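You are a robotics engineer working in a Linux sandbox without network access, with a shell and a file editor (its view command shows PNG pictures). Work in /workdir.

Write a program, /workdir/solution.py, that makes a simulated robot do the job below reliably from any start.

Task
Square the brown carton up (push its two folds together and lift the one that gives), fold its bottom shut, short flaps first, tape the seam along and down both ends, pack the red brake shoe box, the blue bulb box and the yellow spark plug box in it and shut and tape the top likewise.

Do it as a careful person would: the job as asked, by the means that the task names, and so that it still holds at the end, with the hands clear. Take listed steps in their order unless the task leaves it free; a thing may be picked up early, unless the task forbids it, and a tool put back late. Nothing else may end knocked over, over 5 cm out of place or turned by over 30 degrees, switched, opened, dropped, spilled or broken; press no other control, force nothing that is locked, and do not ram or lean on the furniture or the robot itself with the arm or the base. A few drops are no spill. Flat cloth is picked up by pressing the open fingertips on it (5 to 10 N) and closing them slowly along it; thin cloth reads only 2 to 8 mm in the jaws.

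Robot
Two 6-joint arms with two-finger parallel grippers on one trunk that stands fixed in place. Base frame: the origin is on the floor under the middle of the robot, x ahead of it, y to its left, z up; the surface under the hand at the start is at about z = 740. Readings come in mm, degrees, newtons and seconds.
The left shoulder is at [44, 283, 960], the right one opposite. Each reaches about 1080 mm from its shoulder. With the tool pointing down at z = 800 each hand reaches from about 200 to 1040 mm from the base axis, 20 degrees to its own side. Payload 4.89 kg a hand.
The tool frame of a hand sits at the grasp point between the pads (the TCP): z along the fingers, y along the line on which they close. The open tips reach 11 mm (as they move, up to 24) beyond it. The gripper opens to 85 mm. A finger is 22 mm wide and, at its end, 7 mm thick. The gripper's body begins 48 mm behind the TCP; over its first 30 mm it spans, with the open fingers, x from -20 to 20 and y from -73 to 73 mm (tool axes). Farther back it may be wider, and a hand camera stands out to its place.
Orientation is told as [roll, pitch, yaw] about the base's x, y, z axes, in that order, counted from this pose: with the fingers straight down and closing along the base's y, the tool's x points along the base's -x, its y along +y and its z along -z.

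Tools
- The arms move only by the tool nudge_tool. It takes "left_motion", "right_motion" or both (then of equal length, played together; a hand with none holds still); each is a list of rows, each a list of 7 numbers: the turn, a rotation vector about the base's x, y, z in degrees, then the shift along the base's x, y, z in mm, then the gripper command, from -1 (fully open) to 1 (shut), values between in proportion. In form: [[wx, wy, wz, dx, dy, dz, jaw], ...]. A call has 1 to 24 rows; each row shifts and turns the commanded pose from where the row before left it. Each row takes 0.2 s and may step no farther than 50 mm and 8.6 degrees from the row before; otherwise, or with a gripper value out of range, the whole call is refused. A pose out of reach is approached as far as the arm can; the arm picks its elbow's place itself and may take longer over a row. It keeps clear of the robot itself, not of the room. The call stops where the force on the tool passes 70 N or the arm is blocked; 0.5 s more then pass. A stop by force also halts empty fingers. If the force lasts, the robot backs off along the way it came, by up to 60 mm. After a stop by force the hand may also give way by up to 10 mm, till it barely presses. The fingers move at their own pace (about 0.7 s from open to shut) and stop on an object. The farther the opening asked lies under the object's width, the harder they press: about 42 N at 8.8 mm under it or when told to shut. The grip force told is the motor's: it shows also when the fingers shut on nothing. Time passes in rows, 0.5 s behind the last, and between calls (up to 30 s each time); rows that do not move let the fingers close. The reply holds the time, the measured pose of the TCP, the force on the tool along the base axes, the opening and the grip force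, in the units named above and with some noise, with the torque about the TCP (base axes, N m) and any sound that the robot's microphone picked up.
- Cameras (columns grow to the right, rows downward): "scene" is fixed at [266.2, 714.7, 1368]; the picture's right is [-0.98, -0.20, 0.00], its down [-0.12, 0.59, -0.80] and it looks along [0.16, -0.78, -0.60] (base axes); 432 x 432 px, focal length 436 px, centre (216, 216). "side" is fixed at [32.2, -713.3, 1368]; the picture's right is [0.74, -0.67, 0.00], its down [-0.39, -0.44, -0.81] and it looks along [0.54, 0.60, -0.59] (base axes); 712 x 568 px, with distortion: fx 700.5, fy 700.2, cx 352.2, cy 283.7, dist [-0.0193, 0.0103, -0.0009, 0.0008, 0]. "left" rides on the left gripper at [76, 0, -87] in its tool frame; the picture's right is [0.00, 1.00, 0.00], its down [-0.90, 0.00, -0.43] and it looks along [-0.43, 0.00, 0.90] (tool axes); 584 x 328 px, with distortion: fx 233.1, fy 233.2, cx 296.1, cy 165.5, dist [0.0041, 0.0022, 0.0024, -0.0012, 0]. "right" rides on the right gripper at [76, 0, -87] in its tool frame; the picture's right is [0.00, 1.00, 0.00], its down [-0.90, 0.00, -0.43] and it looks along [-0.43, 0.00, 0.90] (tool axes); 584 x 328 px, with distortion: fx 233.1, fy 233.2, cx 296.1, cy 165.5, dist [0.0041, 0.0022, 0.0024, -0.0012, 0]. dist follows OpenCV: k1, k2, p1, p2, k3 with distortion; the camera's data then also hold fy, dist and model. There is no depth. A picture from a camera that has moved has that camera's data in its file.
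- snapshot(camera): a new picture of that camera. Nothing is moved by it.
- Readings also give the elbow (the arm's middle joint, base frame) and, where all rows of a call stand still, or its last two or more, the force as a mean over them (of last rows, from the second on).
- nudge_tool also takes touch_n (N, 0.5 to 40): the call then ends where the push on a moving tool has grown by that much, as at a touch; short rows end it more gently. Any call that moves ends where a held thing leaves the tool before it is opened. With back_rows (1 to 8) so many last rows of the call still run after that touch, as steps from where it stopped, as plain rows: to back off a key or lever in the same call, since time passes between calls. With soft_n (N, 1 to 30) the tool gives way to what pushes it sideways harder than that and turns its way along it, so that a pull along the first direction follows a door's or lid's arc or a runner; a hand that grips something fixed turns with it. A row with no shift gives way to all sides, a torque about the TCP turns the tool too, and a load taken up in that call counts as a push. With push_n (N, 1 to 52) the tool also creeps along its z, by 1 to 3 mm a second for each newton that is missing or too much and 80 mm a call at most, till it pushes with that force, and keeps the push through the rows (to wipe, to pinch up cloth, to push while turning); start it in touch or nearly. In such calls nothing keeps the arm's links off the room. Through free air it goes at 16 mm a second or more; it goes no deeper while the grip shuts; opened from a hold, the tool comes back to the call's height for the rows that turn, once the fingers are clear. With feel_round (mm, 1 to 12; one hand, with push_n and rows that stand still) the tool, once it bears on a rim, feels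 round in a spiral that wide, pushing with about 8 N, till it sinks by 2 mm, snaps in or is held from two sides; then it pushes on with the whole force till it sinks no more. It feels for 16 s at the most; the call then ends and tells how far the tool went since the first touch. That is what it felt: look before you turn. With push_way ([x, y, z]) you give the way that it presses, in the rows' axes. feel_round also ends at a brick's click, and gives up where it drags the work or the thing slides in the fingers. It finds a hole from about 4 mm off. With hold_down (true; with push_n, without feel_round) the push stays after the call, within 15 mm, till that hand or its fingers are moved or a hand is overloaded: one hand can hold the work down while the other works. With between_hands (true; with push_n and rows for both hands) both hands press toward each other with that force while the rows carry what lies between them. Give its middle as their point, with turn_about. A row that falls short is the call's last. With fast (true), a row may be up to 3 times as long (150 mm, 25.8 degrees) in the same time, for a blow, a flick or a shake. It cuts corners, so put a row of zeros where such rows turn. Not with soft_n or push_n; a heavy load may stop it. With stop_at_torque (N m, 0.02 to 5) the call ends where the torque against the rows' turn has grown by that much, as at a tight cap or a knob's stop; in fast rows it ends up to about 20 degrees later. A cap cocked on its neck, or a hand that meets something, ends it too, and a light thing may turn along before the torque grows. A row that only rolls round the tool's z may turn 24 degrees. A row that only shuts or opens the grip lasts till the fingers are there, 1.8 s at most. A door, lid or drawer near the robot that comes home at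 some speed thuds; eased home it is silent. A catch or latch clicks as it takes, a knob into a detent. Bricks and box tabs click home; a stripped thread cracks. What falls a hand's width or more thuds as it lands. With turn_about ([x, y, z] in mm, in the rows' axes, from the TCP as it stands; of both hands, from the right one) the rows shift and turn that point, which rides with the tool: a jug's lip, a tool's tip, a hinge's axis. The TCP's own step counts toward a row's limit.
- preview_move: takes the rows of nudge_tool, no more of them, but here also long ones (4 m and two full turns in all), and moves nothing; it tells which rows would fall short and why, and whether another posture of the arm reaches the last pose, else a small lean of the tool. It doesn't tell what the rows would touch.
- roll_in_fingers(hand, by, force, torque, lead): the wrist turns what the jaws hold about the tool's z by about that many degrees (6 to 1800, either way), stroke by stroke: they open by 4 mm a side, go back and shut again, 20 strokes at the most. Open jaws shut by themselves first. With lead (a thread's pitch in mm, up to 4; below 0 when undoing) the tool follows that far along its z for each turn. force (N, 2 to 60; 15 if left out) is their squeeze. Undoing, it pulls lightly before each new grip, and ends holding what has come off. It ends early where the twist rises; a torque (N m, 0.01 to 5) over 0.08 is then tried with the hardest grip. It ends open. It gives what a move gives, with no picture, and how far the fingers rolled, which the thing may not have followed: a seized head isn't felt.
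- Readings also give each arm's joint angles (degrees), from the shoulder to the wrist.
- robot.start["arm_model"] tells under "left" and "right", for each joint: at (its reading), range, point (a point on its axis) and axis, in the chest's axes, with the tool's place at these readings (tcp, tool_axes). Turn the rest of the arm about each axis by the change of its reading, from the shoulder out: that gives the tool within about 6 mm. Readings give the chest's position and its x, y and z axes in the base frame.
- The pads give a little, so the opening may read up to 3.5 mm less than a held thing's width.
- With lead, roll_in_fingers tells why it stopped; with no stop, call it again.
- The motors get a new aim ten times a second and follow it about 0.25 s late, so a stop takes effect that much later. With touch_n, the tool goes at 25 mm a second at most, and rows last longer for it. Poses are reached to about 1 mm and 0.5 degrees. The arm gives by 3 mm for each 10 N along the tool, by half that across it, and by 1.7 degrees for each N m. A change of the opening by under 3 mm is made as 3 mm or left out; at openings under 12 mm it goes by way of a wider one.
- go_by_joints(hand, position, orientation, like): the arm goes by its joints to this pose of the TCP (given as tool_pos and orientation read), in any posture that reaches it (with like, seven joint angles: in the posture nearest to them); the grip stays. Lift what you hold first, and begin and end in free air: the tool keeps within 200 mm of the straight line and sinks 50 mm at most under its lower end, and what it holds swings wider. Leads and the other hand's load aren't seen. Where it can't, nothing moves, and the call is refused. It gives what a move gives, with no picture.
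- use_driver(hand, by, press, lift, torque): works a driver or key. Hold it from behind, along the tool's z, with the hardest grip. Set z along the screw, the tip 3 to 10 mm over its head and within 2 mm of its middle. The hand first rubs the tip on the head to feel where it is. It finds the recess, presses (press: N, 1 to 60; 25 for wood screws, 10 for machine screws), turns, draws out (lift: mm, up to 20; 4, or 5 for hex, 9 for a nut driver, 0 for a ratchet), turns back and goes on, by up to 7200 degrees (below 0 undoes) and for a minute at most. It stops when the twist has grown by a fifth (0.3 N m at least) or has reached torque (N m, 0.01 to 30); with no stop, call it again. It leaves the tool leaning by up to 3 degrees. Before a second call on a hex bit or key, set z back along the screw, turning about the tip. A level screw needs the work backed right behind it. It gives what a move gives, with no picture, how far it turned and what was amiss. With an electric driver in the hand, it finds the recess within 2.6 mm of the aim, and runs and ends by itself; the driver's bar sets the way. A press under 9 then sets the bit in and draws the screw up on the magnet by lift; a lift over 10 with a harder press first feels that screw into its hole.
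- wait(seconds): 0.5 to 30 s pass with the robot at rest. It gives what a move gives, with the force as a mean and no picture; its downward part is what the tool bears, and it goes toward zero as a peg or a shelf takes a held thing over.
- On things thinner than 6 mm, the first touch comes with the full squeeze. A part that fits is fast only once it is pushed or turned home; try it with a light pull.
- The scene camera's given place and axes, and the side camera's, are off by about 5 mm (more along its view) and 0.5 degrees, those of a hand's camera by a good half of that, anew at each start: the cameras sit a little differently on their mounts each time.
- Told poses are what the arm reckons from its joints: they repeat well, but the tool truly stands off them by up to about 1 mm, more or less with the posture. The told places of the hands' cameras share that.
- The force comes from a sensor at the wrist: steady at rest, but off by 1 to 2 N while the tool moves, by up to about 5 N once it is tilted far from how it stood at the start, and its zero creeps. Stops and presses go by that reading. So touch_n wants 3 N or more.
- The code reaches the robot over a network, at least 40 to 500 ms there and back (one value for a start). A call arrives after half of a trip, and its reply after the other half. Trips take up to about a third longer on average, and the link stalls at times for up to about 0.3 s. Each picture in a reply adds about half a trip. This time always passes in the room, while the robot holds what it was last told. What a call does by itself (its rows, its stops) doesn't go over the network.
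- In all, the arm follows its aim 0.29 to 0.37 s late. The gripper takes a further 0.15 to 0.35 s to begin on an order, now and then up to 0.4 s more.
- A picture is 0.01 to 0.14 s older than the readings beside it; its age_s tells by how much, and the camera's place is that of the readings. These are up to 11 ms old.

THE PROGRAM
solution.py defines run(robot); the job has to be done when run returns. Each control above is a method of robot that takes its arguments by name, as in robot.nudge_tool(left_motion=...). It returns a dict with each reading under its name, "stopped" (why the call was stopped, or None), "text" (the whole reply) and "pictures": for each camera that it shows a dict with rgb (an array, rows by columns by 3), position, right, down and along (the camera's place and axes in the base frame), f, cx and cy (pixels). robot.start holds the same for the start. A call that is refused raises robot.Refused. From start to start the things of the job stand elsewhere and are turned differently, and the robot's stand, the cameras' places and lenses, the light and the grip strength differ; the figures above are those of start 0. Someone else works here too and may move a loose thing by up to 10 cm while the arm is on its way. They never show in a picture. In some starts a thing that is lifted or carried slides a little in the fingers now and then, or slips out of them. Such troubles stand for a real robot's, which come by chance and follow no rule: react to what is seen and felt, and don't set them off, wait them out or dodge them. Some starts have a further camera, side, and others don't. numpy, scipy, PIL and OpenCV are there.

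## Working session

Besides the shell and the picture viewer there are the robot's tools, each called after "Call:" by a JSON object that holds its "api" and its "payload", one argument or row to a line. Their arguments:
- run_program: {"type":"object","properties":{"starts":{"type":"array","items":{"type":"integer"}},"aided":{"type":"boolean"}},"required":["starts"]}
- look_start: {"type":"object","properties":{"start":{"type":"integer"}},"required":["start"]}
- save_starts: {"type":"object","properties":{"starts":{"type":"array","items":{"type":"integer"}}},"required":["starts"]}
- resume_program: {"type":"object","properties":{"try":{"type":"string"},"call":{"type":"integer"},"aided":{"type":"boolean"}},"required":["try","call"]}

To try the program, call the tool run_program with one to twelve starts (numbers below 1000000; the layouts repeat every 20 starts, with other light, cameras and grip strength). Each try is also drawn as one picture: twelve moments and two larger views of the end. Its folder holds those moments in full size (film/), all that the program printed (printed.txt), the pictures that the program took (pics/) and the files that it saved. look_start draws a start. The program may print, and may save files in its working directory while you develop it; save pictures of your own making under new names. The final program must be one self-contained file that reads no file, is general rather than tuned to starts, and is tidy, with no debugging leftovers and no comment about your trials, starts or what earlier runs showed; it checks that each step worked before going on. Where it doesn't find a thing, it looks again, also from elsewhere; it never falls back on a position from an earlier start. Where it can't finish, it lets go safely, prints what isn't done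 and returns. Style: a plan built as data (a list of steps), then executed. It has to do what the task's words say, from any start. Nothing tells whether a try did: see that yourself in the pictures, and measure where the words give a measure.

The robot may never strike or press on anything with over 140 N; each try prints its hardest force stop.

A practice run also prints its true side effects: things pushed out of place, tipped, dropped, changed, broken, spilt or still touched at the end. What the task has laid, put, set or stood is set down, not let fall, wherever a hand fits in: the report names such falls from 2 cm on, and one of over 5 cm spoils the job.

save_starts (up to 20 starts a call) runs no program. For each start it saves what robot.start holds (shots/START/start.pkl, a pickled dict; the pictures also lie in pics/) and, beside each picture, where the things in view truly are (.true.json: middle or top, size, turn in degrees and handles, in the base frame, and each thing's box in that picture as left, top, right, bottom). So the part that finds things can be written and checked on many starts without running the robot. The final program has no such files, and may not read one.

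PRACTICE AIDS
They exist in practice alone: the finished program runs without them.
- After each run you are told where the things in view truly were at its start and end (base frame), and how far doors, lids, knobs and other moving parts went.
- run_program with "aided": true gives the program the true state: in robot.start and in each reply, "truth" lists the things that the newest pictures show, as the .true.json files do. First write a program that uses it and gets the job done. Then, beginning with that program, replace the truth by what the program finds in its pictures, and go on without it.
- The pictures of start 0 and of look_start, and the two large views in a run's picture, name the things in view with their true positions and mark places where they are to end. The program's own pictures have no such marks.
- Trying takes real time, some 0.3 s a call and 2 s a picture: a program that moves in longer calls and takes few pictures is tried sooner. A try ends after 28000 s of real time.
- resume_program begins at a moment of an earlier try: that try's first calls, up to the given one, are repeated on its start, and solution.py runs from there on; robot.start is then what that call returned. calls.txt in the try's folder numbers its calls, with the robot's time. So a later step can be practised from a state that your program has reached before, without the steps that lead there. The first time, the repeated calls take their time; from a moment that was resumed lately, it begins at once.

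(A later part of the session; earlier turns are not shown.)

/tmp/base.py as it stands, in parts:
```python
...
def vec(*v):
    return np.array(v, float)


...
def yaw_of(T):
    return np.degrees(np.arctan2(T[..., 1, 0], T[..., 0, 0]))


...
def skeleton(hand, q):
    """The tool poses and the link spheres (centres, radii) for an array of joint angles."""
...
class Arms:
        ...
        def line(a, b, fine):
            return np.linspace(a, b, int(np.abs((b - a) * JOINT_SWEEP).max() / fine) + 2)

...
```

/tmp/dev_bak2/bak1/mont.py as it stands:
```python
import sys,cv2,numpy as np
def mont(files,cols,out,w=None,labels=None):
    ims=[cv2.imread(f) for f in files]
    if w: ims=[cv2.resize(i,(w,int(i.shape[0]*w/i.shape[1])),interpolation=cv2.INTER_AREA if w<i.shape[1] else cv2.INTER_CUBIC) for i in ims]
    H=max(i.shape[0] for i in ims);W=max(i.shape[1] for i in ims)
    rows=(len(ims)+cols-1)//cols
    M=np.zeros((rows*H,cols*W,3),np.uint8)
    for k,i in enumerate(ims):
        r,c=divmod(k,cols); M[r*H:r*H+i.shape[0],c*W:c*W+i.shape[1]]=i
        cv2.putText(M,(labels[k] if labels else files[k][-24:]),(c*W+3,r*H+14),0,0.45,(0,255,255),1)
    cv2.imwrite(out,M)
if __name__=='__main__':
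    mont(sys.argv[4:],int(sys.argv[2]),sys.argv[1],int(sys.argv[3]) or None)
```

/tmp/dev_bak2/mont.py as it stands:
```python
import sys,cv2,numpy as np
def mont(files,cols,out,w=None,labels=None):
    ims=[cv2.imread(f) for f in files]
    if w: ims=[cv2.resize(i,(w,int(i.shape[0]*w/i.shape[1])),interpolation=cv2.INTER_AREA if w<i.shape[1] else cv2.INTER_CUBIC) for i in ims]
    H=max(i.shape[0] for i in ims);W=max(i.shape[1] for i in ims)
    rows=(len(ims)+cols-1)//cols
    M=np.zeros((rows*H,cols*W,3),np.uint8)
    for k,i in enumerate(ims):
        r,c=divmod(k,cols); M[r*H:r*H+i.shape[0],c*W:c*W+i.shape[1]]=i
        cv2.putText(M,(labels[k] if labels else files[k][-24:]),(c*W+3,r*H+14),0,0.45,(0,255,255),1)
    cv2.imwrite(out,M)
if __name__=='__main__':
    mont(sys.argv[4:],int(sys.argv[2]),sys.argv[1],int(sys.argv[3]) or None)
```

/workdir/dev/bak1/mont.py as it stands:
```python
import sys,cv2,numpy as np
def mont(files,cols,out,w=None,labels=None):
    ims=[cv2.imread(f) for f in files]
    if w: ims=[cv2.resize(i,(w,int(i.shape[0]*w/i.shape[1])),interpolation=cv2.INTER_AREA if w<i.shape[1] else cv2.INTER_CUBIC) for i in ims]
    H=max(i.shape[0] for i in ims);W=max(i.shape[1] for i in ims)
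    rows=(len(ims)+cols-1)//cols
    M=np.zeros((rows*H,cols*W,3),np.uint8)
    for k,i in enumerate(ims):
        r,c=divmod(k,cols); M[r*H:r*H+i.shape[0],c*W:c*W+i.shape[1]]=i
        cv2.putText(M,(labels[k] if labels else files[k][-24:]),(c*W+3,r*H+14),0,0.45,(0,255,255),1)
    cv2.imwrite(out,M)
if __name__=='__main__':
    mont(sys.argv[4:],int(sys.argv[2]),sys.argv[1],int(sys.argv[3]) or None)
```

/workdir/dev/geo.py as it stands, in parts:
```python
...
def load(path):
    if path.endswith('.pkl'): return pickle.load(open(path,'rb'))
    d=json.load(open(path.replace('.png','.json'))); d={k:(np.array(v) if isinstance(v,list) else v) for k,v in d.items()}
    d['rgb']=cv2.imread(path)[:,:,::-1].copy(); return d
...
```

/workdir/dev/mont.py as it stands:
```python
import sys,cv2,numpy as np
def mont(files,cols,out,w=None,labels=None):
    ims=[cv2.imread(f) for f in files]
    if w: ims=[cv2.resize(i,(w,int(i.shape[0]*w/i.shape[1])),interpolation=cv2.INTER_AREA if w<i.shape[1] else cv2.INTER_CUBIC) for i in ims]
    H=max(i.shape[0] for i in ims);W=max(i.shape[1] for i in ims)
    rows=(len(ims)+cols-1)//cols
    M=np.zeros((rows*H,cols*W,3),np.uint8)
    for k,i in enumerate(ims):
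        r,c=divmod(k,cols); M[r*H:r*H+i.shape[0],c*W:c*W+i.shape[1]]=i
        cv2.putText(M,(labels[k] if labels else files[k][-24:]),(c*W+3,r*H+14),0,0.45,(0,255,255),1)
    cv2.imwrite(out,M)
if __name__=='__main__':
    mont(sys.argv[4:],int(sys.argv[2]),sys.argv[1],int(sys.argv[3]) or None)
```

```bash
cd /workdir; cat dev/aid2.py; cat dev/dry.py; cat /tmp/e1.py; cat /tmp/sub.py /tmp/st.py
```

```text
# ---------------------------------------------------------------- practice only
import base64, json, pickle, sys, time, traceback, zlib
def r1(v,n=1): return np.round(v,n).tolist()
class Counting:
    def __init__(s,robot,n): s.r,s.n,s.start,s.Refused=robot,n,robot.start,robot.Refused
    def __getattr__(s,k):
        def call(**a):
            s.n+=1; t0=time.perf_counter(); r=getattr(s.r,k)(**a); WALL[k]=WALL.get(k,0)+time.perf_counter()-t0; return r
        return call
NAMES={'carton':'brown carton','tape gun':'red tape gun','red box':'red brake shoe box','blue box':'blue bulb box','yellow box':'yellow spark plug box'}
WALL={}; T0=time.perf_counter(); LOG=open('log.txt','w'); TEXT=open('text.txt','w'); BRIEF=[]
class Dev(Job):
    verbose=0; troubles=0; most=3
    def __init__(s,robot,n=0):
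        super().__init__(Counting(robot,n)); s.T={}; s.seen=[]; s.note_truth(robot.start); s.keep=True
    def note_truth(s,r):
        L=r.get('truth') or []
        for t in L:
            n=t['name'].replace('brown carton ',''); o=s.T.get(n); s.T[n]=t
        s.seen=[t['name'].replace('brown carton ','') for t in L]
    def snapshot(s,c,name=None):
        r=s.robot.snapshot(camera=c); s.note_truth(r); pic=r['pictures'][c]; name=name or 'c%03d%s'%(s.robot.n,c[0])
        if s.keep:
            cv2.imwrite(name+'.png',pic['rgb'][:,:,::-1])
            json.dump({**{k:(v.tolist() if isinstance(v,np.ndarray) else v) for k,v in pic.items() if k!='rgb'},'truth':r.get('truth'),'hand':c,'tint':r1(s.tints.get(c,0),4),'mount':r1(s.mounts.get(c,0),6),
                   'carton':s.carton.place is not None and [s.carton.place.tolist(),float(s.carton.lean),float(s.carton.roll),s.carton.folds.tolist()],
                   'read':{k:v for k,v in s.read.items() if k.startswith(('left_','right_'))}},open(name+'.json','w'))
        return {**pic,'hidden':s.in_front(c) if c in HANDS else []}
    def say(s,*a,brief=False):
        line='[%d %.0fs] '%(s.robot.n,s.read['t'])+' '.join(map(str,a)); print(line,file=LOG,flush=True)
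        if brief: BRIEF.append(line[:170])
    def state(s,tag,cam=None):
        s.snapshot(cam or ('side' if 'side' in s.robot.start['pictures'] or s.side else 'scene'),tag); c=s.T.get('brown carton',{})
        s.say(tag,c.get('centre'),c.get('yaw'),c.get('tilt'),'' if 'brown carton' in s.seen else 'old',' '.join(''.join(w[0] for w in n.split())+str(round(t['now'])) for n,t in sorted(s.T.items(),key=lambda x:x[0][::-1]) if 'now' in t and n in s.seen))
    side=False
    def attempt(s,step,*a):
        r=super().attempt(step,*a)
        if r:
            s.say('TROUBLE',step.__name__,a,r,brief=True); s.rim=None; s.state('t%d'%s.robot.n); s.troubles+=1
            if s.troubles>=s.most or s.read['t']>1300: raise KeyError('enough')
        return r
    def run(s,paths,*a,**k):
        ok=super().run(paths,*a,**k)
        e={h:r1(apart(s.aim[h],s.pose(h))) for h in paths}
        if max(max(d[0]/14,d[1]/6) for d in e.values())>1 or s.verbose>2 or (not ok and 'touch_n' not in k):
            s.say('   OFF',e,{h:r1(s.read[h+'_joint angles'],0) for h in paths},s.read['stopped'])
        return ok
    def reach(s,goals,n=7.0):
        try: super().reach(goals,n)
        except Trouble:
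            s.say('  reach F',{h:r1(s.force(h)) for h in goals},s.read['stopped']); raise
        if s.verbose and n>10: s.state('p%d'%s.robot.n)
    def squeeze(s,*a):
        f=super().squeeze(*a); s.say('squeeze',r1(f)); return f
    def carry(s,goal,q,t):
        s.say('carry',xy(s.carton.place),s.carton.roll,'->',xy(goal),q,t,'room',r1(carrying_room(s.carton.place,goal[None],s.carton.roll,q,t,s.carton.folds,s.clutter()))); super().carry(goal,q,t)
    def check_hold(s,thing):
        super().check_hold(thing); o=''; tool=s.pose(thing.hand); t=s.T.get(NAMES[thing.name]) if NAMES[thing.name] in s.seen else None
        if thing is s.gun:
            if t:
                P=place(inv(tool),[t['centre'],t['handles'][0]])
                model=lambda p:pose(thing.grip[:3,3]+(p[1],0,p[2]),rot(Y,p[0])@thing.grip[:3,:3])
                o=r1(optimize.least_squares(lambda p:(place(inv(model(p)),[(93.3,17.2,0),(0,0,0)])-P).ravel(),[0,0,0]).x)
            s.say('gun in hand',r1([turn_between(thing.grip,thing.hold)[1],*(thing.hold-thing.grip)[[0,2],3]]),'N',s.read['right_finger_force'],'true',o,'w',s.width('right'))
        else:
            s.snapshot('left'); t=s.T.get(NAMES[thing.name]) if NAMES[thing.name] in s.seen else None
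            s.say('box in hand','w',s.width('left'),t and ('true',r1(place(thing.grip@inv(tool),t['centre'])),t['tilt']))
    def roll(s,rim,*a):
        s.rim=rim; log=[]
        for p in super().roll(rim,*a):
            log.append(r1((inv(rim)@s.pose('right')@inv(s.gun.hold)@pose(ROLLER))[:3,3],0)); yield p
        s.say('rolled',log[0],log[-1],s.sounds.count('rip')); s.rim=None
        if s.verbose: s.state('r%d'%s.robot.n)
    rim=None
    def hold_flaps(s,rim,hold,*a):
        super().hold_flaps(rim,hold,*a); T=holding_hand(*hold)[0]; s.say('held',r1((inv(rim)@s.pose('left')-T)[:3,3]))
        if s.verbose: s.state('h%d'%s.robot.n)
    def touch(s,hand,*a):
        r=super().touch(hand,*a); s.say('  touch',hand,r1(r),r1(s.force(hand)),(s.read['stopped'] or '')[:60]); return r
    def note(s,reply):
        super().note(reply)
        print(s.robot.n,reply.get('text','').replace('\n',' | ')[:1500],file=TEXT,flush=True)
        if s.rim is not None: s.say('    roller',r1((inv(s.rim)@s.pose('right')@inv(s.gun.hold)@pose(ROLLER))[:3,3]),'F',r1(s.force('right')@s.rim[:3,:3]),'M',r1(s.read['right_wrist_torque']@s.rim[:3,:3],2),'w',s.width('right'),'L',r1(s.force('left')@s.rim[:3,:3]),reply.get('heard'))
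        elif reply.get('heard') and 'rip' not in str(reply['heard']): s.say('heard',reply['heard'])
    def save(s,k):
        d={a:v for a,v in s.__dict__.items() if a not in('robot','read','random','T','seen','keep','verbose','troubles','most')}
        def plain(v):
            if isinstance(v,(Thing,Block,Ground)): return ('obj',type(v).__name__,id(v),{a:(np.float16(b) if a=='free' else plain(b)) for a,b in v.__dict__.items()})
            if isinstance(v,dict): return {a:plain(b) for a,b in v.items()}
            return v
        open('state%s.txt'%k,'w').write('%d %s'%(s.robot.n,base64.b64encode(zlib.compress(pickle.dumps(plain(d)))).decode()))
    def restore(s,text):
        n,blob=text.split(); s.robot.n=int(n); made={}
        def real(v):
            if isinstance(v,tuple) and len(v)==4 and isinstance(v[0],str) and v[0]=='obj':
                if v[2] not in made:
                    made[v[2]]=o=object.__new__(globals()[v[1]]); o.__dict__.update({a:(np.float64(b) if a=='free' else real(b)) for a,b in v[3].items()})
                return made[v[2]]
            if isinstance(v,dict): return {a:real(b) for a,b in v.items()}
            return v
        s.__dict__.update(real(pickle.loads(zlib.decompress(base64.b64decode(blob)))))
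xy=lambda T:(round(T[0,3]),round(T[1,3]),round(float(yaw_of(T))))
JOB=[None]
_fit=Thing.best_fit
def best_fit(t,pictures,within):
    T,total,q=_fit(t,pictures,within); s=JOB[0]; n=NAMES.get(t.name); o=''
    if T is not None and n in s.T:
        u=s.T[n]; c=place(T,(93.3,17.2,0)) if t is s.gun else T[:3,3]; d=c[:2]-u['centre'][:2]
        if t is s.carton and t.lean==90:
            W=[s.T[w]['centre'] for w in('left wall','right wall') if w in s.seen]
            d=c[:2]-np.mean(W,0)[:2] if len(W)==2 else d*np.nan
        o='err %s %.1f'%(r1(d),wrap(yaw_of(T)-u['yaw'],0,180))
    sh=(t.lean,int(t.roll),np.int32(t.folds).ravel().tolist()) if t is s.carton else t.shape
    s.say('  fit',t.name,str(sh).replace(' ',''),xy(T) if T is not None else None,'q%.2f'%q,'n%d'%total,o); return T,total,q
Thing.best_fit=best_fit
_seen=Carton.tape_seen
def tape_seen(c,*a):
    r=_seen(c,*a); JOB[0].say('tape seen',r1(r,2)); return r
Carton.tape_seen=tape_seen
def begin(robot):
    JOB[0]=job=Dev(robot); job.side='side' in robot.start['pictures']
    if STATE: job.restore(STATE)
    return job
def steps(job,first,last=None,states=True):
    global print
    real=print; print=lambda *a,**k: real(*a,**k) if k else None
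    try:
        for k,entry in list(enumerate(PLAN))[first:last]:
            job.say('==',k,entry[0],'wall %.0f'%(time.perf_counter()-T0),{k:round(v) for k,v in WALL.items()})
            if not job.do(*entry): job.say('GAVE UP at',k,brief=True); break
            if states: job.state('s%d'%k)
            job.save(k+1)
        else: job.say('all done',brief=True)
    except Exception: job.say(traceback.format_exc()); BRIEF.append(traceback.format_exc()[-500:])
    real('\n'.join(BRIEF[:7]+BRIEF[7:][-1:]))
# kinematic dry run of the whole plan on the recorded layouts (no physics, no pictures)
import os,sys,time,pickle,warnings,traceback; warnings.simplefilter('ignore'); exec(open('/tmp/base.py').read())
W=pickle.load(open('dev/worlds.pkl','rb')); LAY=pickle.load(open('dev/layouts.pkl','rb'))
NAME={'red':'red brake shoe box','blue':'blue bulb box','yellow':'yellow spark plug box'}
xy=lambda T:(round(T[0,3]),round(T[1,3]),round(float(yaw_of(T))))
class R:
    class Refused(Exception): pass
    start={h+k:v for h in HANDS for k,v in (('_tool_pos',REST[h][:3,3]),('_orientation',[0,0,0]),('_finger_force',0),('_grip_width',85))}
class Dry(Job):
    def __init__(s,n,seed=0,moves=()):
        super().__init__(R); s.n=n; s.low={}; s.rows=0; s.rng=np.random.default_rng(seed); s.moves=dict(moves); s.target=None; s.carries=0
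    def survey(s):
        w=W[s.n]; g=Ground.__new__(Ground); g.__dict__.update(w['ground']); g.table=Block(*g.table)
        s.blocks.update({'ground':g,'leaflet':Block(w['L']@LEAFLET_FOOT@pose((10,0,149)),(10,210,149)),'shelf':Block(pose((g.back-45,0,1470)),(210,1000,100))})
        s.carton.place=w['C']; s.gun.place=flat_pose(*xy(w['G']))
        for k,b in s.boxes.items(): u=LAY[s.n][NAME[k]]; b.place=flat_pose(*u['centre'][:2],u['yaw'])
        s.gun.spot([]); s.gun.wring=float(os.environ.get("WRING",0))
        for t in (s.carton,s.gun,*s.boxes.values()): s.blocks[t.name]=t
        for h in HANDS: s.aim[h]=survey_views(h)[-1]
    def pose(s,h): return s.aim[h] if hasattr(s,'aim') else REST[h]
    def width(s,h): return getattr(s,'w',{}).get(h,85) if not hasattr(s,'jaw') else max(s.jaw[h],s.target.width if s.target is not None and s.target.hand==h and s.jaw[h]<s.target.width else 0)
    def force(s,h): return vec(20,20,0)*0+s.f
    f=np.zeros(3)
    def wait(s,*a): pass
    def look(s,h): return []
    def squeeze(s,hands,goals,axis): s.move(by_hand(hands,goals)); return [20,20]
    def hold_down(s,*a): pass
    def check_hold(s,t): pass
    def try_grip(s): pass
    def take(s,t): s.target=t; super().take(t)
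    def carry(s,*a):
        s.carries+=1; s.cl=getattr(s,'cl',[])+[(s.step,int(a[1]),int(a[2]),round(carrying_room(s.carton.place,a[0][None],s.carton.roll,a[1],a[2],s.carton.folds,s.clutter())[0]))]; s.f=vec(20,20,0)*np.sign(a[0][:3,0]); super().carry(*a); s.f=np.zeros(3); s.carton.place=s.carton.place@flat_pose(*s.rng.normal(0,(2,2,1)),z=0)
    def hold_flaps(s,rim,hold,angles):
        super().hold_flaps(rim,hold,angles)
        if len(angles)>1: s.carton.place=s.carton.place@flat_pose(1,-3,3,z=0)
    def close_in(s,thing,*a):
        key=(s.step,thing.name)
        if key in s.moves: thing.jump=s.moves.pop(key)
        super().close_in(thing,*a)
    def touch(s,hand,goal,n=4,step=4):
        left={4:24,3.5:12}.get(n,0); d=apart(s.aim[hand],goal)[0]; s.move({hand:blend(s.aim[hand],goal,max(0,1-left/max(d,1e-6)))}); return left
    def roll(s,*a):
        for p in super().roll(*a): s.sounds+='rip'*2; yield p
    def run(s,paths,step=45,turn=8,**o):
        s.sounds+='rip'
        paths={h:[p] if np.ndim(p)==2 else list(p) for h,p in paths.items()}; P={h:[] for h in HANDS}
        for goals in zip(*paths.values()):
            goals={**s.aim,**dict(zip(paths,goals))}; n=int(max(np.max(np.divide(apart(s.aim[h],goals[h]),(25,6))) for h in HANDS))+1
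            s.rows+=int(max(np.max(np.divide(apart(s.aim[h],goals[h]),(step,turn)))-1e-6 for h in HANDS))+1
            for h in HANDS: P[h]+=[blend(s.aim[h],goals[h],(i+1)/n) for i in range(n)]
            s.aim=goals
        bodies=[]
        for h in HANDS:
            q=joints_for(h,np.array(P[h])); bodies.append(arm_spheres(h,q,s.spheres(h)))
            if h not in paths: continue
            B={k:v for k,v in s.blocks.items() if k in('leaflet','shelf') or (k=='ground' or k=='tape gun') and not(s.target is not None and s.target.hand==h) or s.travelling}
            for k,v in clearances(h,q,s.spheres(h),B).items(): s.lowest(h[0]+'.'+k+('%d'%(1+np.minimum(q-JOINT_RANGE[:,0],JOINT_RANGE[:,1]-q).min(0).argmin()) if k=='joints' else '')+'*'*s.travelling,v.min())
            if np.isnan(q).any(): s.read['stopped']='reach'; return False
        s.lowest('arms',gap(*bodies).min()); return True
    travelling=False
    def travel(s,*a):
        s.travelling=True
        try: super().travel(*a)
        finally: s.travelling=False
    def lowest(s,k,v): s.low[k]=min(s.low.get(k,1e9),v)
def spot(t,pictures,within=140,shapes=None):
    if shapes: t.reshape(*shapes[0])
    if getattr(t,'jump',None) is not None: t.place=shifted(t.place,t.jump[:2]@np.eye(3)[:2])@pose(R=rot(Z,t.jump[2])); t.jump=None
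    return True
Thing.spot=Box.spot=spot;  Carton.tape_seen=lambda *a:[1]
def dry(n,seed=0,moves=(),limit=6):
    j=Dry(n,seed,moves); t0=time.time(); o=[]
    for k,(name,step,*a) in enumerate(PLAN):
        j.step=k; j.low={}; j.target=None
        try: (j.survey if k==0 else lambda:step(j,*a))()
        except Trouble as e: o.append('%d: FAIL %s @%s'%(k,e,[f.name for f in traceback.extract_tb(sys.exc_info()[2])][2:5])); break
        finally:
            low={a:round(v) for a,v in j.low.items() if v<limit}
            if low: o.append('%d:%s'%(k,str(low).replace("'",'').replace(' ','')))
    print(n,xy(j.turning) if j.turning is not None else '',xy(j.closing) if j.closing is not None else '','c%d r%d %.0fs'%(j.carries,j.rows,time.time()-t0),' '.join(o),str(getattr(j,'cl','')).replace(' ',''),flush=True)
if __name__=='__main__':
    for n in map(int,sys.argv[1:]): dry(n)
def true_roller(job,rim):
    job.snapshot('right'); t=job.T['red tape gun']; c,h=place(inv(rim),[t['centre'],t['handles'][0]]); return round(h[1]+(c[1]-h[1])*235/93.3,1)
def run(robot):
    job=s=begin(robot); job.robot.n=114; job.wait(); job.aim={h:job.pose(h) for h in HANDS}; job.jaw={'left':job.width('left'),'right':WIDE}
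    job.carton.place=flat_pose(441,-253,-122); job.carton.reshape(*job.carton.folded(BOTTOM,90)); rim=job.carton.rim(BOTTOM); g=job.gun
    start,stop,way,lean=FIRST_END
    def roller(point,depth,skew=0): return rim@gun_at(*(vec(*point)+depth*vec(*way)),lean)@wrung(g.hold,-skew)
    try:
      for a,gap_,forces in ((40,0,(2.6,3.2,3.8,9)),(22,0,(9,)),(22,10,(9,))):
        GUN_GRIPS[:]=[aim((77-gap_ - 11 * cosd(a) - 21 * sind(a), 0, 4), X * sind(a) - Z * cosd(a), -X)]; g.grip=GUN_GRIPS[0]
        job.take(g); job.travel('right',rim@gun_at(*GUN_ARRIVES)@g.hold); job.check_hold(g); g.hold=g.grip
        for want in forces:
            s.move({'right':roller(start,-16)},step=20); s.wait(1); F0=vec(*s.read['right_mean force'])
            def log(tag):
                s.wait(); F=(vec(*s.read['right_mean force'])-F0)@rim[:3,:3]; s.say('G',a,gap_,tag,'F',r1(F),'w',s.width('right'),s.sounds); s.sounds=''; return -F[0]
            d=-2; s.move({'right':roller(start,d)},step=4); f=log('d%.1f'%d)
            for i in range(7):
                if abs(f-want)<0.2 or s.width('right')>22.6: break
                d+=np.clip(1.3*(want-f),-3,3); s.move({'right':roller(start,d)}); f=log('d%.1f'%d)
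            sk=0
            for z in (-39,-22,-5):
                sk+=2*(want>5); s.move({'right':roller((start[0],z),d,sk)},step=6); log('z%d sk%d'%(z,sk))
            if want>5:
                s.say('lateral',true_roller(s,rim))
                for sk in (10,14,18):
                    s.move({'right':roller((start[0],-5),d,sk)},turn=2); log('sk%d'%sk); s.say('lateral',true_roller(s,rim))
            s.move({'right':roller((start[0],-5),-16,0)},step=6,turn=4)
        job.check_hold(g); g.hold=g.grip
        if gap_: break
        s.shift('right',120*Z,step=20); job.put_back(g)
    except Exception: s.say(traceback.format_exc())
    print(''.join(l for l in open('log.txt') if ' fit ' not in l))
def sub(f,a,b,n=1):
    s=open(f).read(); assert a in s,(f,a); open(f,'w').write(s.replace(a,b) if n==0 else s.replace(a,b,n))
import base64,zlib,pickle,sys
def st(f):
    return pickle.loads(zlib.decompress(base64.b64decode(open(f).read().split()[1])))
```

```bash
cd /workdir; export OMP_NUM_THREADS=1; ls runs | tail -20; ls runs/054_start30 | head -50; tail -30 runs/054_start30/log.txt | cut -c1-220; grep -n -i "forearm\|leant\|lean" -r runs/054_start30/*.txt | cut -c1-400 | head
```

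```text
048_start2
049_start31
049_start36
049_start57
049_start62
050_start23
050_start31
050_start36
050_start57
051_start36
052_start21
052_start25
052_start26
052_start27
052_start28
052_start29
052_start30
052_start36
053_start29
054_start30
c118r.json
c118r.png
c123r.json
c123r.png
c127r.json
c127r.png
c203r.json
c203r.png
c206r.json
c206r.png
c209r.json
c209r.png
c212r.json
c212r.png
c214r.json
c214r.png
calls.txt
film
film.png
log.txt
pics
printed.txt
solution.py
text.txt
[181 350s] G 40 0 z-5 sk0 F [-2.9, 0.4, -0.8] w 22.0 
[186 357s] G 40 0 d-2.0 F [-0.3, 0.2, -0.3] w 22.0 
[188 359s] G 40 0 d1.0 F [-1.2, 0.2, -0.5] w 22.0 
[190 362s] G 40 0 d4.0 F [-3.0, 0.2, -0.7] w 22.0 
[192 364s] G 40 0 d7.0 F [-5.0, 0.4, 0.4] w 22.0 
[194 366s] G 40 0 d10.0 F [-6.0, -0.1, 0.1] w 22.0 
[196 368s] G 40 0 d13.0 F [-6.3, 0.1, -0.5] w 22.9 
[198 371s] G 40 0 z-39 sk2 F [-5.5, 0.2, -1.0] w 23.9 rip
[200 373s] G 40 0 z-22 sk4 F [-5.1, 0.2, -1.1] w 25.7 rip
[202 376s] G 40 0 z-5 sk6 F [-5.5, 0.8, -1.1] w 26.4 rip
[203 376s] lateral -7.8
[205 379s] G 40 0 sk10 F [-6.3, -0.5, -0.3] w 28.8 
[206 379s] lateral -5.4
[208 381s] G 40 0 sk14 F [-6.7, 0.2, 0.1] w 31.3 
[209 381s] lateral -2.0
[211 384s] G 40 0 sk18 F [-7.1, 0.1, -0.5] w 34.1 
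[212 384s] lateral 2.8
[214 386s] gun in hand [0.0, 0.0, 0.0] N 20.0 true [3.1, -13.2, -2.4] w 22.0
[215 388s]    OFF {'right': [0.0, 0.0]} {'right': [10.0, 31.0, 0.0, 56.0, 43.0, 62.0, 33.0]} stopped in row 4 (right hand): the arm was blocked (forearm on something outside); the commanded pose is now the measured one
[215 388s] Traceback (most recent call last):
  File "solution.py", line 1883, in run
    s.shift('right',120*Z,step=20); job.put_back(g)
    ~~~~~~~^^^^^^^^^^^^^^^^^^^^^^^
  File "solution.py", line 313, in shift
    self.move({hand: shifted(self.aim[hand], d)}, **options)
    ~~~~~~~~~^^^^^^^^^^^^^^^^^^^^^^^^^^^^^^^^^^^^^^^^^^^^^^^
  File "solution.py", line 310, in move
    raise Trouble('a move was stopped: ' + self.read['stopped'])
<run_path>.Trouble: a move was stopped: stopped in row 4 (right hand): the arm was blocked (forearm on something outside); the commanded pose is now the measured one

runs/054_start30/log.txt:45:[215 388s]    OFF {'right': [0.0, 0.0]} {'right': [10.0, 31.0, 0.0, 56.0, 43.0, 62.0, 33.0]} stopped in row 4 (right hand): the arm was blocked (forearm on something outside); the commanded pose is now the measured one
runs/054_start30/log.txt:55:<run_path>.Trouble: a move was stopped: stopped in row 4 (right hand): the arm was blocked (forearm on something outside); the commanded pose is now the measured one
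runs/054_start30/printed.txt:44:[215 388s]    OFF {'right': [0.0, 0.0]} {'right': [10.0, 31.0, 0.0, 56.0, 43.0, 62.0, 33.0]} stopped in row 4 (right hand): the arm was blocked (forearm on something outside); the commanded pose is now the measured one
runs/054_start30/printed.txt:54:<run_path>.Trouble: a move was stopped: stopped in row 4 (right hand): the arm was blocked (forearm on something outside); the commanded pose is now the measured one
runs/054_start30/text.txt:93:215 t: 388.3 | left_tool_pos: [396.9, -316.2, 950.1] | left_orientation: [0.4, -46.0, -74.5] | left_wrist_force: [0.9, 3.9, 8.7] | left_wrist_torque: [0.05, 0.15, -0.07] | left_grip_width: 66.3 | left_finger_force: 1.0 | left_joint angles: [51.0, 36.4, 0.0, 93.8, 173.7, 73.7, -16.8] | left_elbow: [212.9, 220.1, 1302.1] | right_tool_pos: [542.7, -84.9, 1123.6] | right_o
```

```bash
cd /workdir; export OMP_NUM_THREADS=1; cat > /tmp/a.py <<'E'
import pickle,sys; exec(open('/tmp/base.py').read())
np.set_printoptions(precision=0,suppress=True,linewidth=200)
q=np.array([[10,31,56,43,62,33.]])
T,c,r=skeleton('right',q); print(T[0,:3,3]); 
for p,rr in zip(c[0],r): print(p,rr, 'top',round(p[2]+rr),'far',round(p[0]+rr))
W=pickle.load(open('dev/worlds.pkl','rb'))
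for n in range(20):
    g=W[n]['ground']; print(n,round(g['front']),round(g['back']),round(float(yaw_of(g['table'][0])),1),np.round(g['table'][0][:2,3]),np.round(g['table'][1]))
E
python3 /tmp/a.py
```

```text
[ 543.  -83. 1122.]
[  60. -420.  860.] 66 top 926 far 126
[  60. -420.  980.] 66 top 1046 far 126
[  36. -284.  960.] 62 top 1022 far 98
[  72. -278. 1021.] 62 top 1083 far 134
[ 108. -271. 1081.] 62 top 1143 far 170
[ 144. -265. 1142.] 62 top 1204 far 206
[ 180. -259. 1203.] 62 top 1265 far 242
[ 216. -252. 1264.] 62 top 1326 far 278
[ 252. -246. 1324.] 62 top 1386 far 314
[ 237. -211. 1311.] 72 top 1383 far 309
[ 263. -313. 1324.] 60 top 1384 far 323
[ 272. -362. 1324.] 60 top 1384 far 332
[ 274. -375. 1324.] 46 top 1370 far 320
[ 329. -365. 1327.] 46 top 1373 far 375
[ 384. -356. 1330.] 46 top 1376 far 430
[ 440. -346. 1333.] 46 top 1379 far 486
[ 495. -336. 1336.] 46 top 1382 far 541
[ 550. -327. 1339.] 46 top 1385 far 596
[ 605. -317. 1342.] 46 top 1388 far 651
[ 660. -307. 1345.] 46 top 1391 far 706
[ 662. -322. 1345.] 43 top 1388 far 705
[ 654. -275. 1345.] 43 top 1388 far 697
[ 646. -229. 1345.] 43 top 1388 far 689
[ 638. -182. 1345.] 43 top 1388 far 681
[ 625. -184. 1357.] 43 top 1400 far 668
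[ 667. -177. 1316.] 43 top 1359 far 710
[ 709. -170. 1275.] 43 top 1318 far 752
[ 720. -175. 1286.] 43 top 1329 far 763
[ 694. -162. 1262.] 43 top 1305 far 737
[ 668. -148. 1238.] 43 top 1281 far 711
[ 642. -135. 1214.] 43 top 1257 far 685
[ 616. -122. 1190.] 43 top 1233 far 659
0 250 1055 90.0 [ 658. -198.] [688. 408. 100.]
1 215 995 0.3 [ 605. -198.] [394. 684. 100.]
2 450 1250 90.0 [ 847. -253.] [687. 402. 100.]
3 215 1000 90.0 [ 610. -200.] [680. 395. 100.]
4 215 1000 90.0 [ 610. -302.] [682. 395. 100.]
5 245 1045 0.3 [ 645. -246.] [399. 676. 100.]
6 215 995 90.0 [ 605. -250.] [680. 390. 100.]
7 250 1050 90.0 [ 650. -152.] [682. 400. 100.]
8 245 1050 0.3 [ 647. -247.] [401. 680. 100.]
9 215 990 90.0 [ 605. -298.] [682. 390. 100.]
10 215 990 90.0 [ 605. -300.] [675. 390. 100.]
11 215 1000 90.0 [ 608. -202.] [678. 392. 100.]
12 245 1055 90.0 [ 650. -248.] [688. 405. 100.]
13 215 995 90.0 [ 608. -200.] [685. 392. 100.]
14 250 1050 0.4 [ 649. -253.] [403. 681. 100.]
15 245 1040 90.0 [ 648. -248.] [682. 402. 100.]
16 245 1050 90.0 [ 645. -145.] [680. 405. 100.]
17 215 990 90.0 [ 605. -200.] [680. 390. 100.]
18 250 1040 -0.0 [ 642. -250.] [397. 680. 100.]
19 245 1045 90.0 [ 645. -242.] [682. 400. 100.]
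```

```bash
cd /workdir; ls shots | head -40; ls shots/10 shots/10/pics 2>/dev/null; ls runs/054_start30/film; python3 - <<'E'
import glob,json
for n in range(20):
    f=glob.glob(f'shots/{n}/pics/*side.json')
    if f:
        d=json.load(open(f[0])); print(n,d['position'],d['along'])
E
```

```text
0
1
10
11
12
13
14
15
16
17
18
19
2
3
4
5
6
7
8
9
shots/10:
pics
start.pkl

shots/10/pics:
000_left.json
000_left.png
000_left.true.json
000_right.json
000_right.png
000_right.true.json
000_scene.json
000_scene.png
000_scene.true.json
000_side.json
000_side.png
000_side.true.json
00_0s.png
01_21s.png
02_59s.png
03_76s.png
04_98s.png
05_133s.png
06_158s.png
07_199s.png
08_234s.png
09_277s.png
10_343s.png
11_388s.png
0 [32.2, -713.3, 1368.0] [0.541, 0.6004, -0.5889]
1 [152.0, -813.9, 1468.8] [0.2593, 0.6682, -0.6973]
2 [553.5, 850.0, 1594.1] [0.1352, -0.7579, -0.6382]
3 [339.0, 399.3, 1637.4] [0.0591, -0.5197, -0.8523]
4 [306.7, -135.2, 1769.3] [0.0698, 0.0029, -0.9976]
5 [144.0, -1190.6, 2130.9] [0.2623, 0.6043, -0.7524]
6 [135.6, -71.3, 1777.3] [0.3521, -0.0264, -0.9356]
7 [105.7, -1160.0, 2037.2] [0.2136, 0.6374, -0.7403]
8 [-198.8, -1371.0, 1749.7] [0.4156, 0.7133, -0.5644]
9 [346.8, 818.4, 1613.4] [0.0879, -0.7374, -0.6697]
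10 [-195.2, 257.9, 1387.1] [0.67, -0.44, -0.5979]
11 [343.7, 812.2, 1718.7] [0.0984, -0.7057, -0.7016]
12 [212.5, 373.4, 1629.9] [0.233, -0.5149, -0.8249]
13 [274.3, -844.1, 1350.9] [0.1459, 0.793, -0.5915]
14 [-259.7, -1693.2, 2221.4] [0.3572, 0.6941, -0.625]
15 [208.9, 589.0, 1404.4] [0.3267, -0.6679, -0.6687]
16 [77.4, 690.9, 1394.5] [0.3841, -0.716, -0.5829]
17 [-552.6, 508.5, 2126.8] [0.6153, -0.302, -0.7282]
18 [256.3, 864.8, 2168.0] [0.1031, -0.5616, -0.821]
19 [310.4, -79.2, 1783.8] [0.0973, 0.0332, -0.9947]
```

View /workdir/runs/054_start30/film.png

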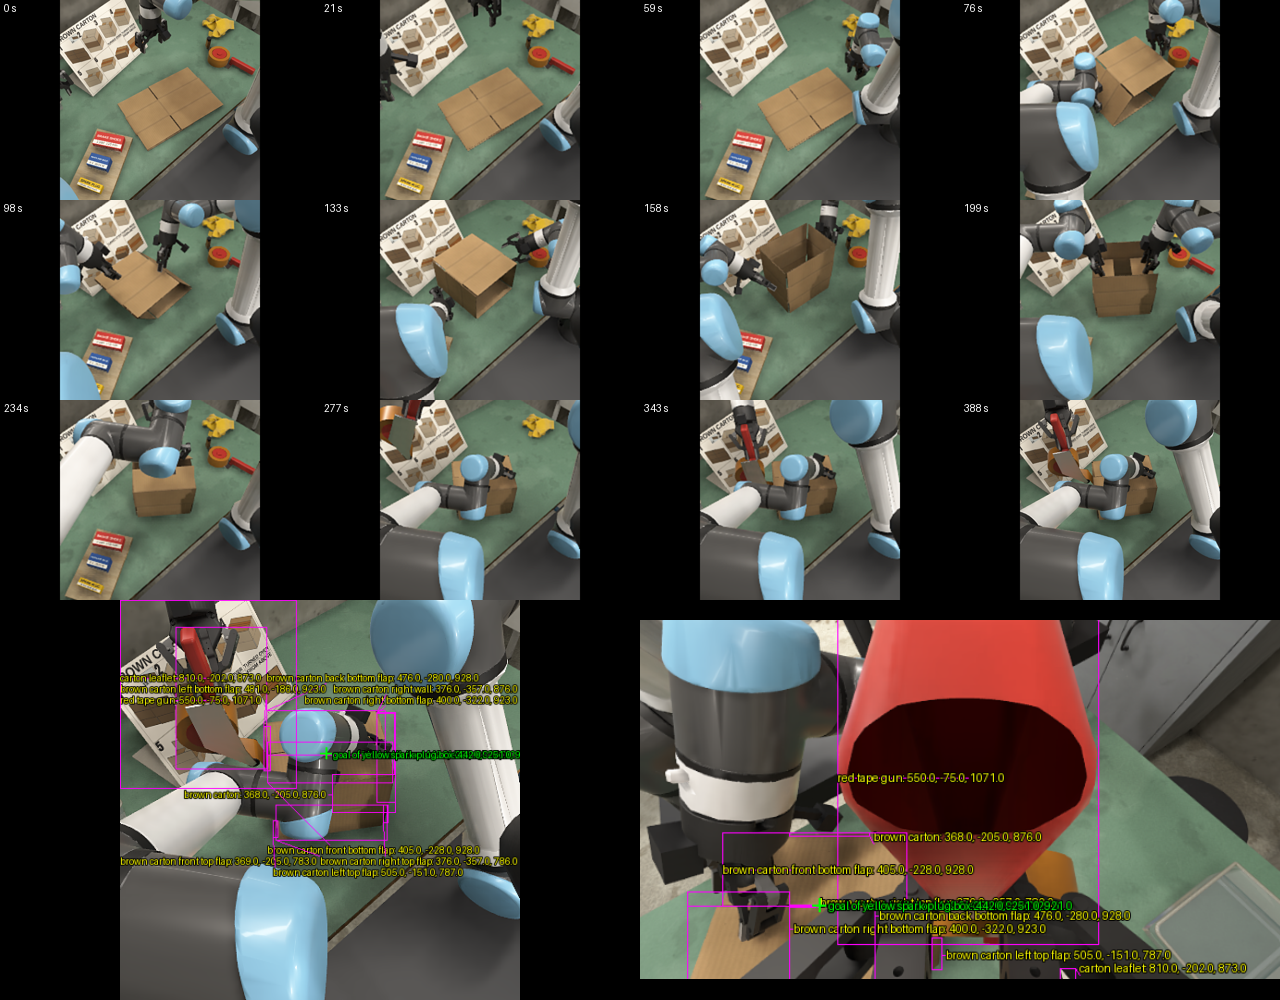

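```bash
cd /workdir; export OMP_NUM_THREADS=1; cat > /tmp/a.py <<'E'
import pickle,sys,json; exec(open('/tmp/base.py').read())
W=pickle.load(open('dev/worlds.pkl','rb'))
ims=[]
for n in (17,14,5,18):
    d=json.load(open(f'shots/{n}/pics/000_side.json')); im=cv2.imread(f'shots/{n}/pics/000_side.png')
    R=np.column_stack([d['right'],d['down'],d['along']]); pr=lambda P:((np.array(P,float)-d['position'])@R)
    def px(P):
        p=pr(P); return (p[:,:2]/p[:,2:]*d['f']+(d['cx'],d['cy'])).astype(int)
    b=W[n]['ground']['back']
    for z,c in ((1370,(0,0,255)),):
        P=px([(b-255,-1000,z),(b-255,600,z)]); cv2.line(im,tuple(P[0]),tuple(P[1]),c,1)
    P=px([(b,-1000,740),(b,600,740)]); cv2.line(im,tuple(P[0]),tuple(P[1]),(255,0,0),1)
    ims.append(cv2.resize(im,(712,568)))
cv2.imwrite('/tmp/m.png',np.vstack([np.hstack(ims[:2]),np.hstack(ims[2:])]))
E
python3 /tmp/a.py
```

```text
(no output)
```

View /tmp/m.png

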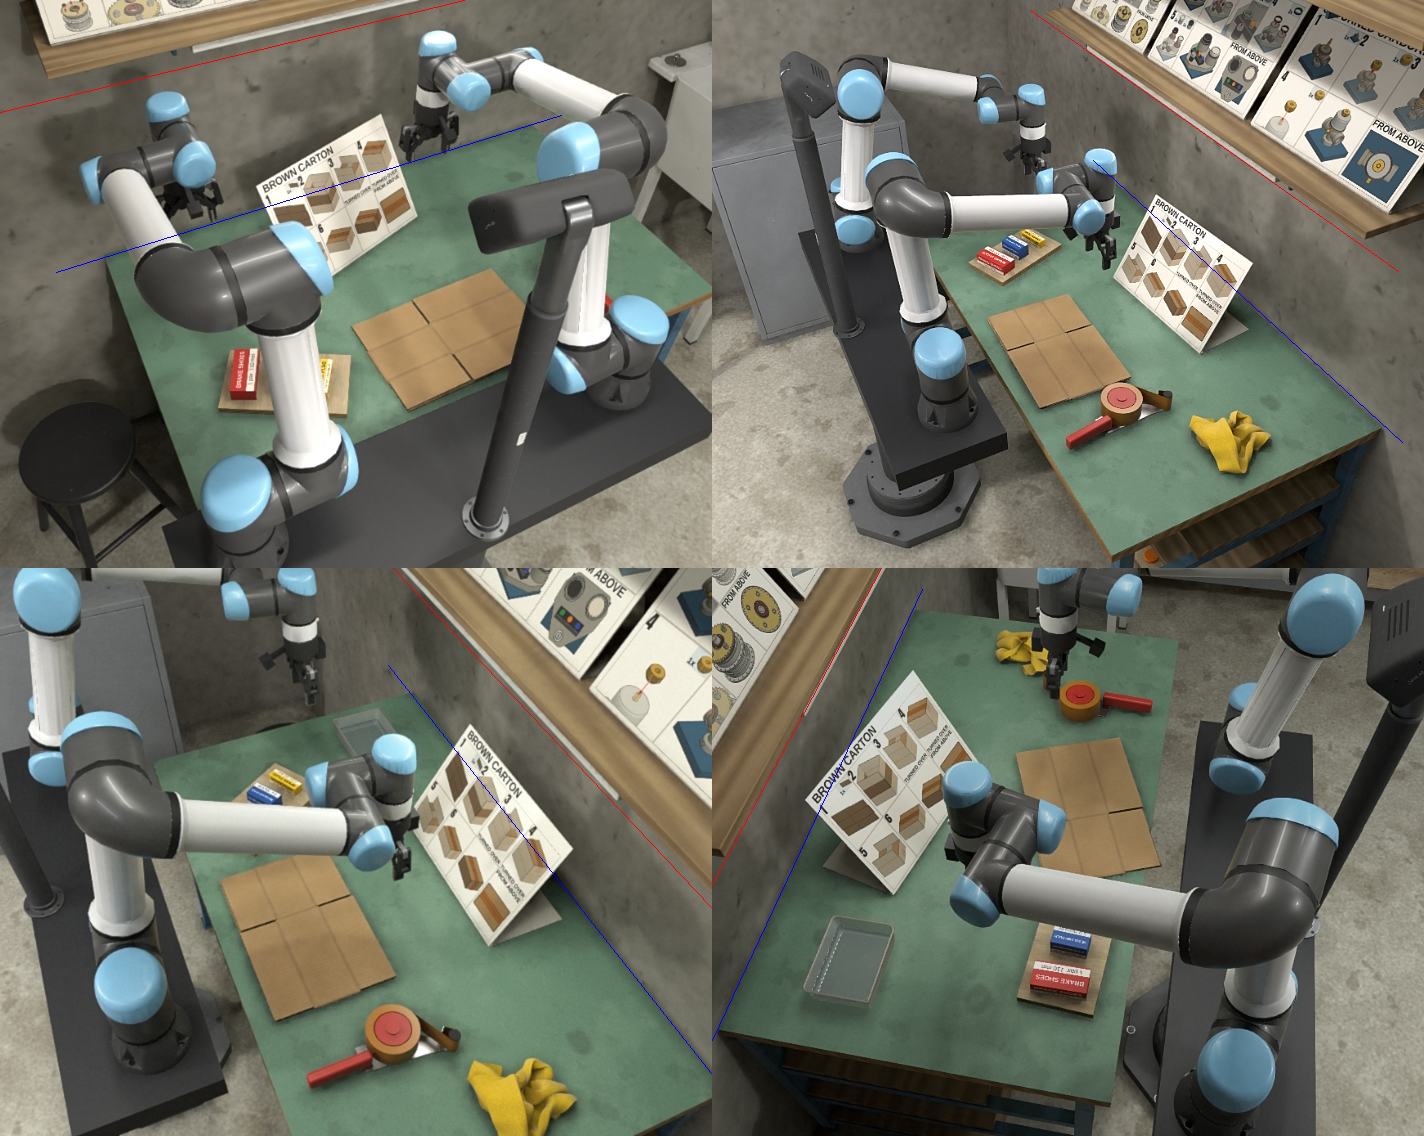

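```bash
cd /workdir; export OMP_NUM_THREADS=1; cat > /tmp/a.py <<'E'
import pickle,sys,json; exec(open('/tmp/base.py').read())
W=pickle.load(open('dev/worlds.pkl','rb'))
for n,pts in ((17,[(50,79),(400,0),(192,52)]),(14,[(654,237),(332,12),(562,183)]),(5,[(406,0),(712,290),(617,232)]),(18,[(0,285),(170,0),(92,147)])):
    d=json.load(open(f'shots/{n}/pics/000_side.json')); im=cv2.imread(f'shots/{n}/pics/000_side.png'); h,w=im.shape[:2]
    R=np.column_stack([d['right'],d['down'],d['along']])
    for u,v in pts:
        r=R@vec((u*w/712-d['cx'])/d['f'],(v*h/568-d['cy'])/d['f'],1)
        print(n,W[n]['ground']['back'],[np.round(d['position']+r*(z-d['position'][2])/r[2]).tolist() for z in (1340,1370,1400,1430,1460)])
for n in (10,):
    for c in ('scene','side'):
        d=json.load(open(f'shots/{n}/pics/000_{c}.json')); print(c,d['position'],d['along'])
import glob
for f in glob.glob('runs/052_start30/pics/*scene*.json')[:1]+glob.glob('runs/052_start30/pics/*side*.json')[:1]: d=json.load(open(f)); print(f,d['position'])
E
python3 /tmp/a.py; sed -n 91,93p runs/054_start30/text.txt | cut -c400-1500
```

```text
17 990.0 [[861.0, 469.0, 1340.0], [807.0, 470.0, 1370.0], [753.0, 472.0, 1400.0], [699.0, 473.0, 1430.0], [646.0, 475.0, 1460.0]]
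17 990.0 [[849.0, -299.0, 1340.0], [796.0, -268.0, 1370.0], [742.0, -237.0, 1400.0], [689.0, -207.0, 1430.0], [636.0, -176.0, 1460.0]]
17 990.0 [[837.0, 190.0, 1340.0], [784.0, 202.0, 1370.0], [731.0, 214.0, 1400.0], [678.0, 226.0, 1430.0], [625.0, 238.0, 1460.0]]
14 1050.0 [[862.0, -861.0, 1340.0], [824.0, -889.0, 1370.0], [786.0, -917.0, 1400.0], [747.0, -946.0, 1430.0], [709.0, -974.0, 1460.0]]
14 1050.0 [[867.0, 649.0, 1340.0], [829.0, 569.0, 1370.0], [791.0, 489.0, 1400.0], [752.0, 410.0, 1430.0], [714.0, 330.0, 1460.0]]
14 1050.0 [[833.0, -607.0, 1340.0], [796.0, -644.0, 1370.0], [759.0, -681.0, 1400.0], [722.0, -718.0, 1430.0], [684.0, -755.0, 1460.0]]
5 1045.0 [[839.0, 126.0, 1340.0], [812.0, 76.0, 1370.0], [786.0, 26.0, 1400.0], [760.0, -24.0, 1430.0], [733.0, -74.0, 1460.0]]
5 1045.0 [[875.0, -766.0, 1340.0], [847.0, -782.0, 1370.0], [820.0, -798.0, 1400.0], [792.0, -814.0, 1430.0], [764.0, -830.0, 1460.0]]
5 1045.0 [[824.0, -619.0, 1340.0], [798.0, -640.0, 1370.0], [772.0, -662.0, 1400.0], [746.0, -684.0, 1430.0], [720.0, -706.0, 1460.0]]
18 1040.0 [[826.0, 386.0, 1340.0], [805.0, 403.0, 1370.0], [785.0, 421.0, 1400.0], [764.0, 438.0, 1430.0], [743.0, 455.0, 1460.0]]
18 1040.0 [[802.0, -263.0, 1340.0], [782.0, -222.0, 1370.0], [763.0, -181.0, 1400.0], [743.0, -140.0, 1430.0], [723.0, -99.0, 1460.0]]
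18 1040.0 [[801.0, 118.0, 1340.0], [782.0, 145.0, 1370.0], [762.0, 172.0, 1400.0], [742.0, 199.0, 1430.0], [722.0, 226.0, 1460.0]]
scene [324.2, -845.7, 1386.9] [0.1656, 0.7402, -0.6517]
side [-195.2, 257.9, 1387.1] [0.67, -0.44, -0.5979]
runs/052_start30/pics/000_scene.json [1.2, 150.9, 1624.9]
runs/052_start30/pics/169_side.json [284.8, -989.4, 1763.3]
t_tool_pos: [536.2, -107.5, 1099.9] | right_orientation: [-31.0, 45.7, -55.2] | right_wrist_force: [3.5, 7.8, -4.9] | right_mean force: [3.69, 7.84, -4.93] | right_wrist_torque: [0.95, -0.53, 0.16] | right_grip_width: 34.1 | right_finger_force: 19.6 | right_joint angles: [10.6, 35.1, 0.0, 52.8, 37.7, 69.5, 42.8] | right_elbow: [299.1, -368.2, 1307.9] | chest position: [-0.0, 0.3, 960.1] | chest axes: [[1.0, 0.0, 0.0001], [0.0, 1.0, -0.0003], [-0.0001, 0.0003, 1.0]]
ht_orientation: [-8.3, 49.7, -38.2] | right_wrist_force: [-0.5, 1.7, -4.6] | right_wrist_torque: [-0.22, -0.03, 0.12] | right_grip_width: 22.0 | right_finger_force: 20.0 | right_joint angles: [9.8, 31.9, 0.0, 57.9, 46.0, 62.3, 32.9] | right_elbow: [280.1, -374.9, 1320.9] | right joints allow a turn about the tool's z of: [140.0, -200.0] | chest position: [-0.1, 0.2, 960.1] | chest axes: [[1.0, 0.0, 0.0002], [0.0, 1.0, -0.0002], [-0.0002, 0.0002, 1.0]]
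.2] | right_wrist_force: [0.0, 1.5, -4.3] | right_wrist_torque: [-0.22, 0.01, 0.14] | right_grip_width: 22.0 | right_finger_force: 19.9 | right_joint angles: [9.9, 30.8, 0.0, 56.0, 43.0, 62.2, 32.9] | right_elbow: [273.1, -376.0, 1325.1] | right joints allow a turn about the tool's z of: [140.0, -200.0] | the right forearm leant on something, up to 39 N | chest position: [0.1, 0.1, 960.1] | chest axes: [[1.0, 0.0, 0.0], [0.0, 1.0, -0.0001], [0.0, 0.0001, 1.0]] | stops so far: 1 | stopped in row 4 (right hand): the arm was blocked (forearm on something outside); the commanded pose is now the measured one
```

```bash
cd /workdir; export OMP_NUM_THREADS=1; ls runs/052_start30/*.png | grep -v "/c[0-9]" | tr '\n' ' '; python3 dev/mont.py /tmp/m.png 2 700 runs/052_start30/s0.png runs/052_start30/s4.png shots/10/pics/000_side.png shots/10/pics/000_scene.png
```

```text
runs/052_start30/film.png runs/052_start30/s0.png runs/052_start30/s1.png runs/052_start30/s2.png runs/052_start30/s3.png runs/052_start30/s4.png runs/052_start30/t137.png runs/052_start30/t143.png runs/052_start30/t186.png 
```

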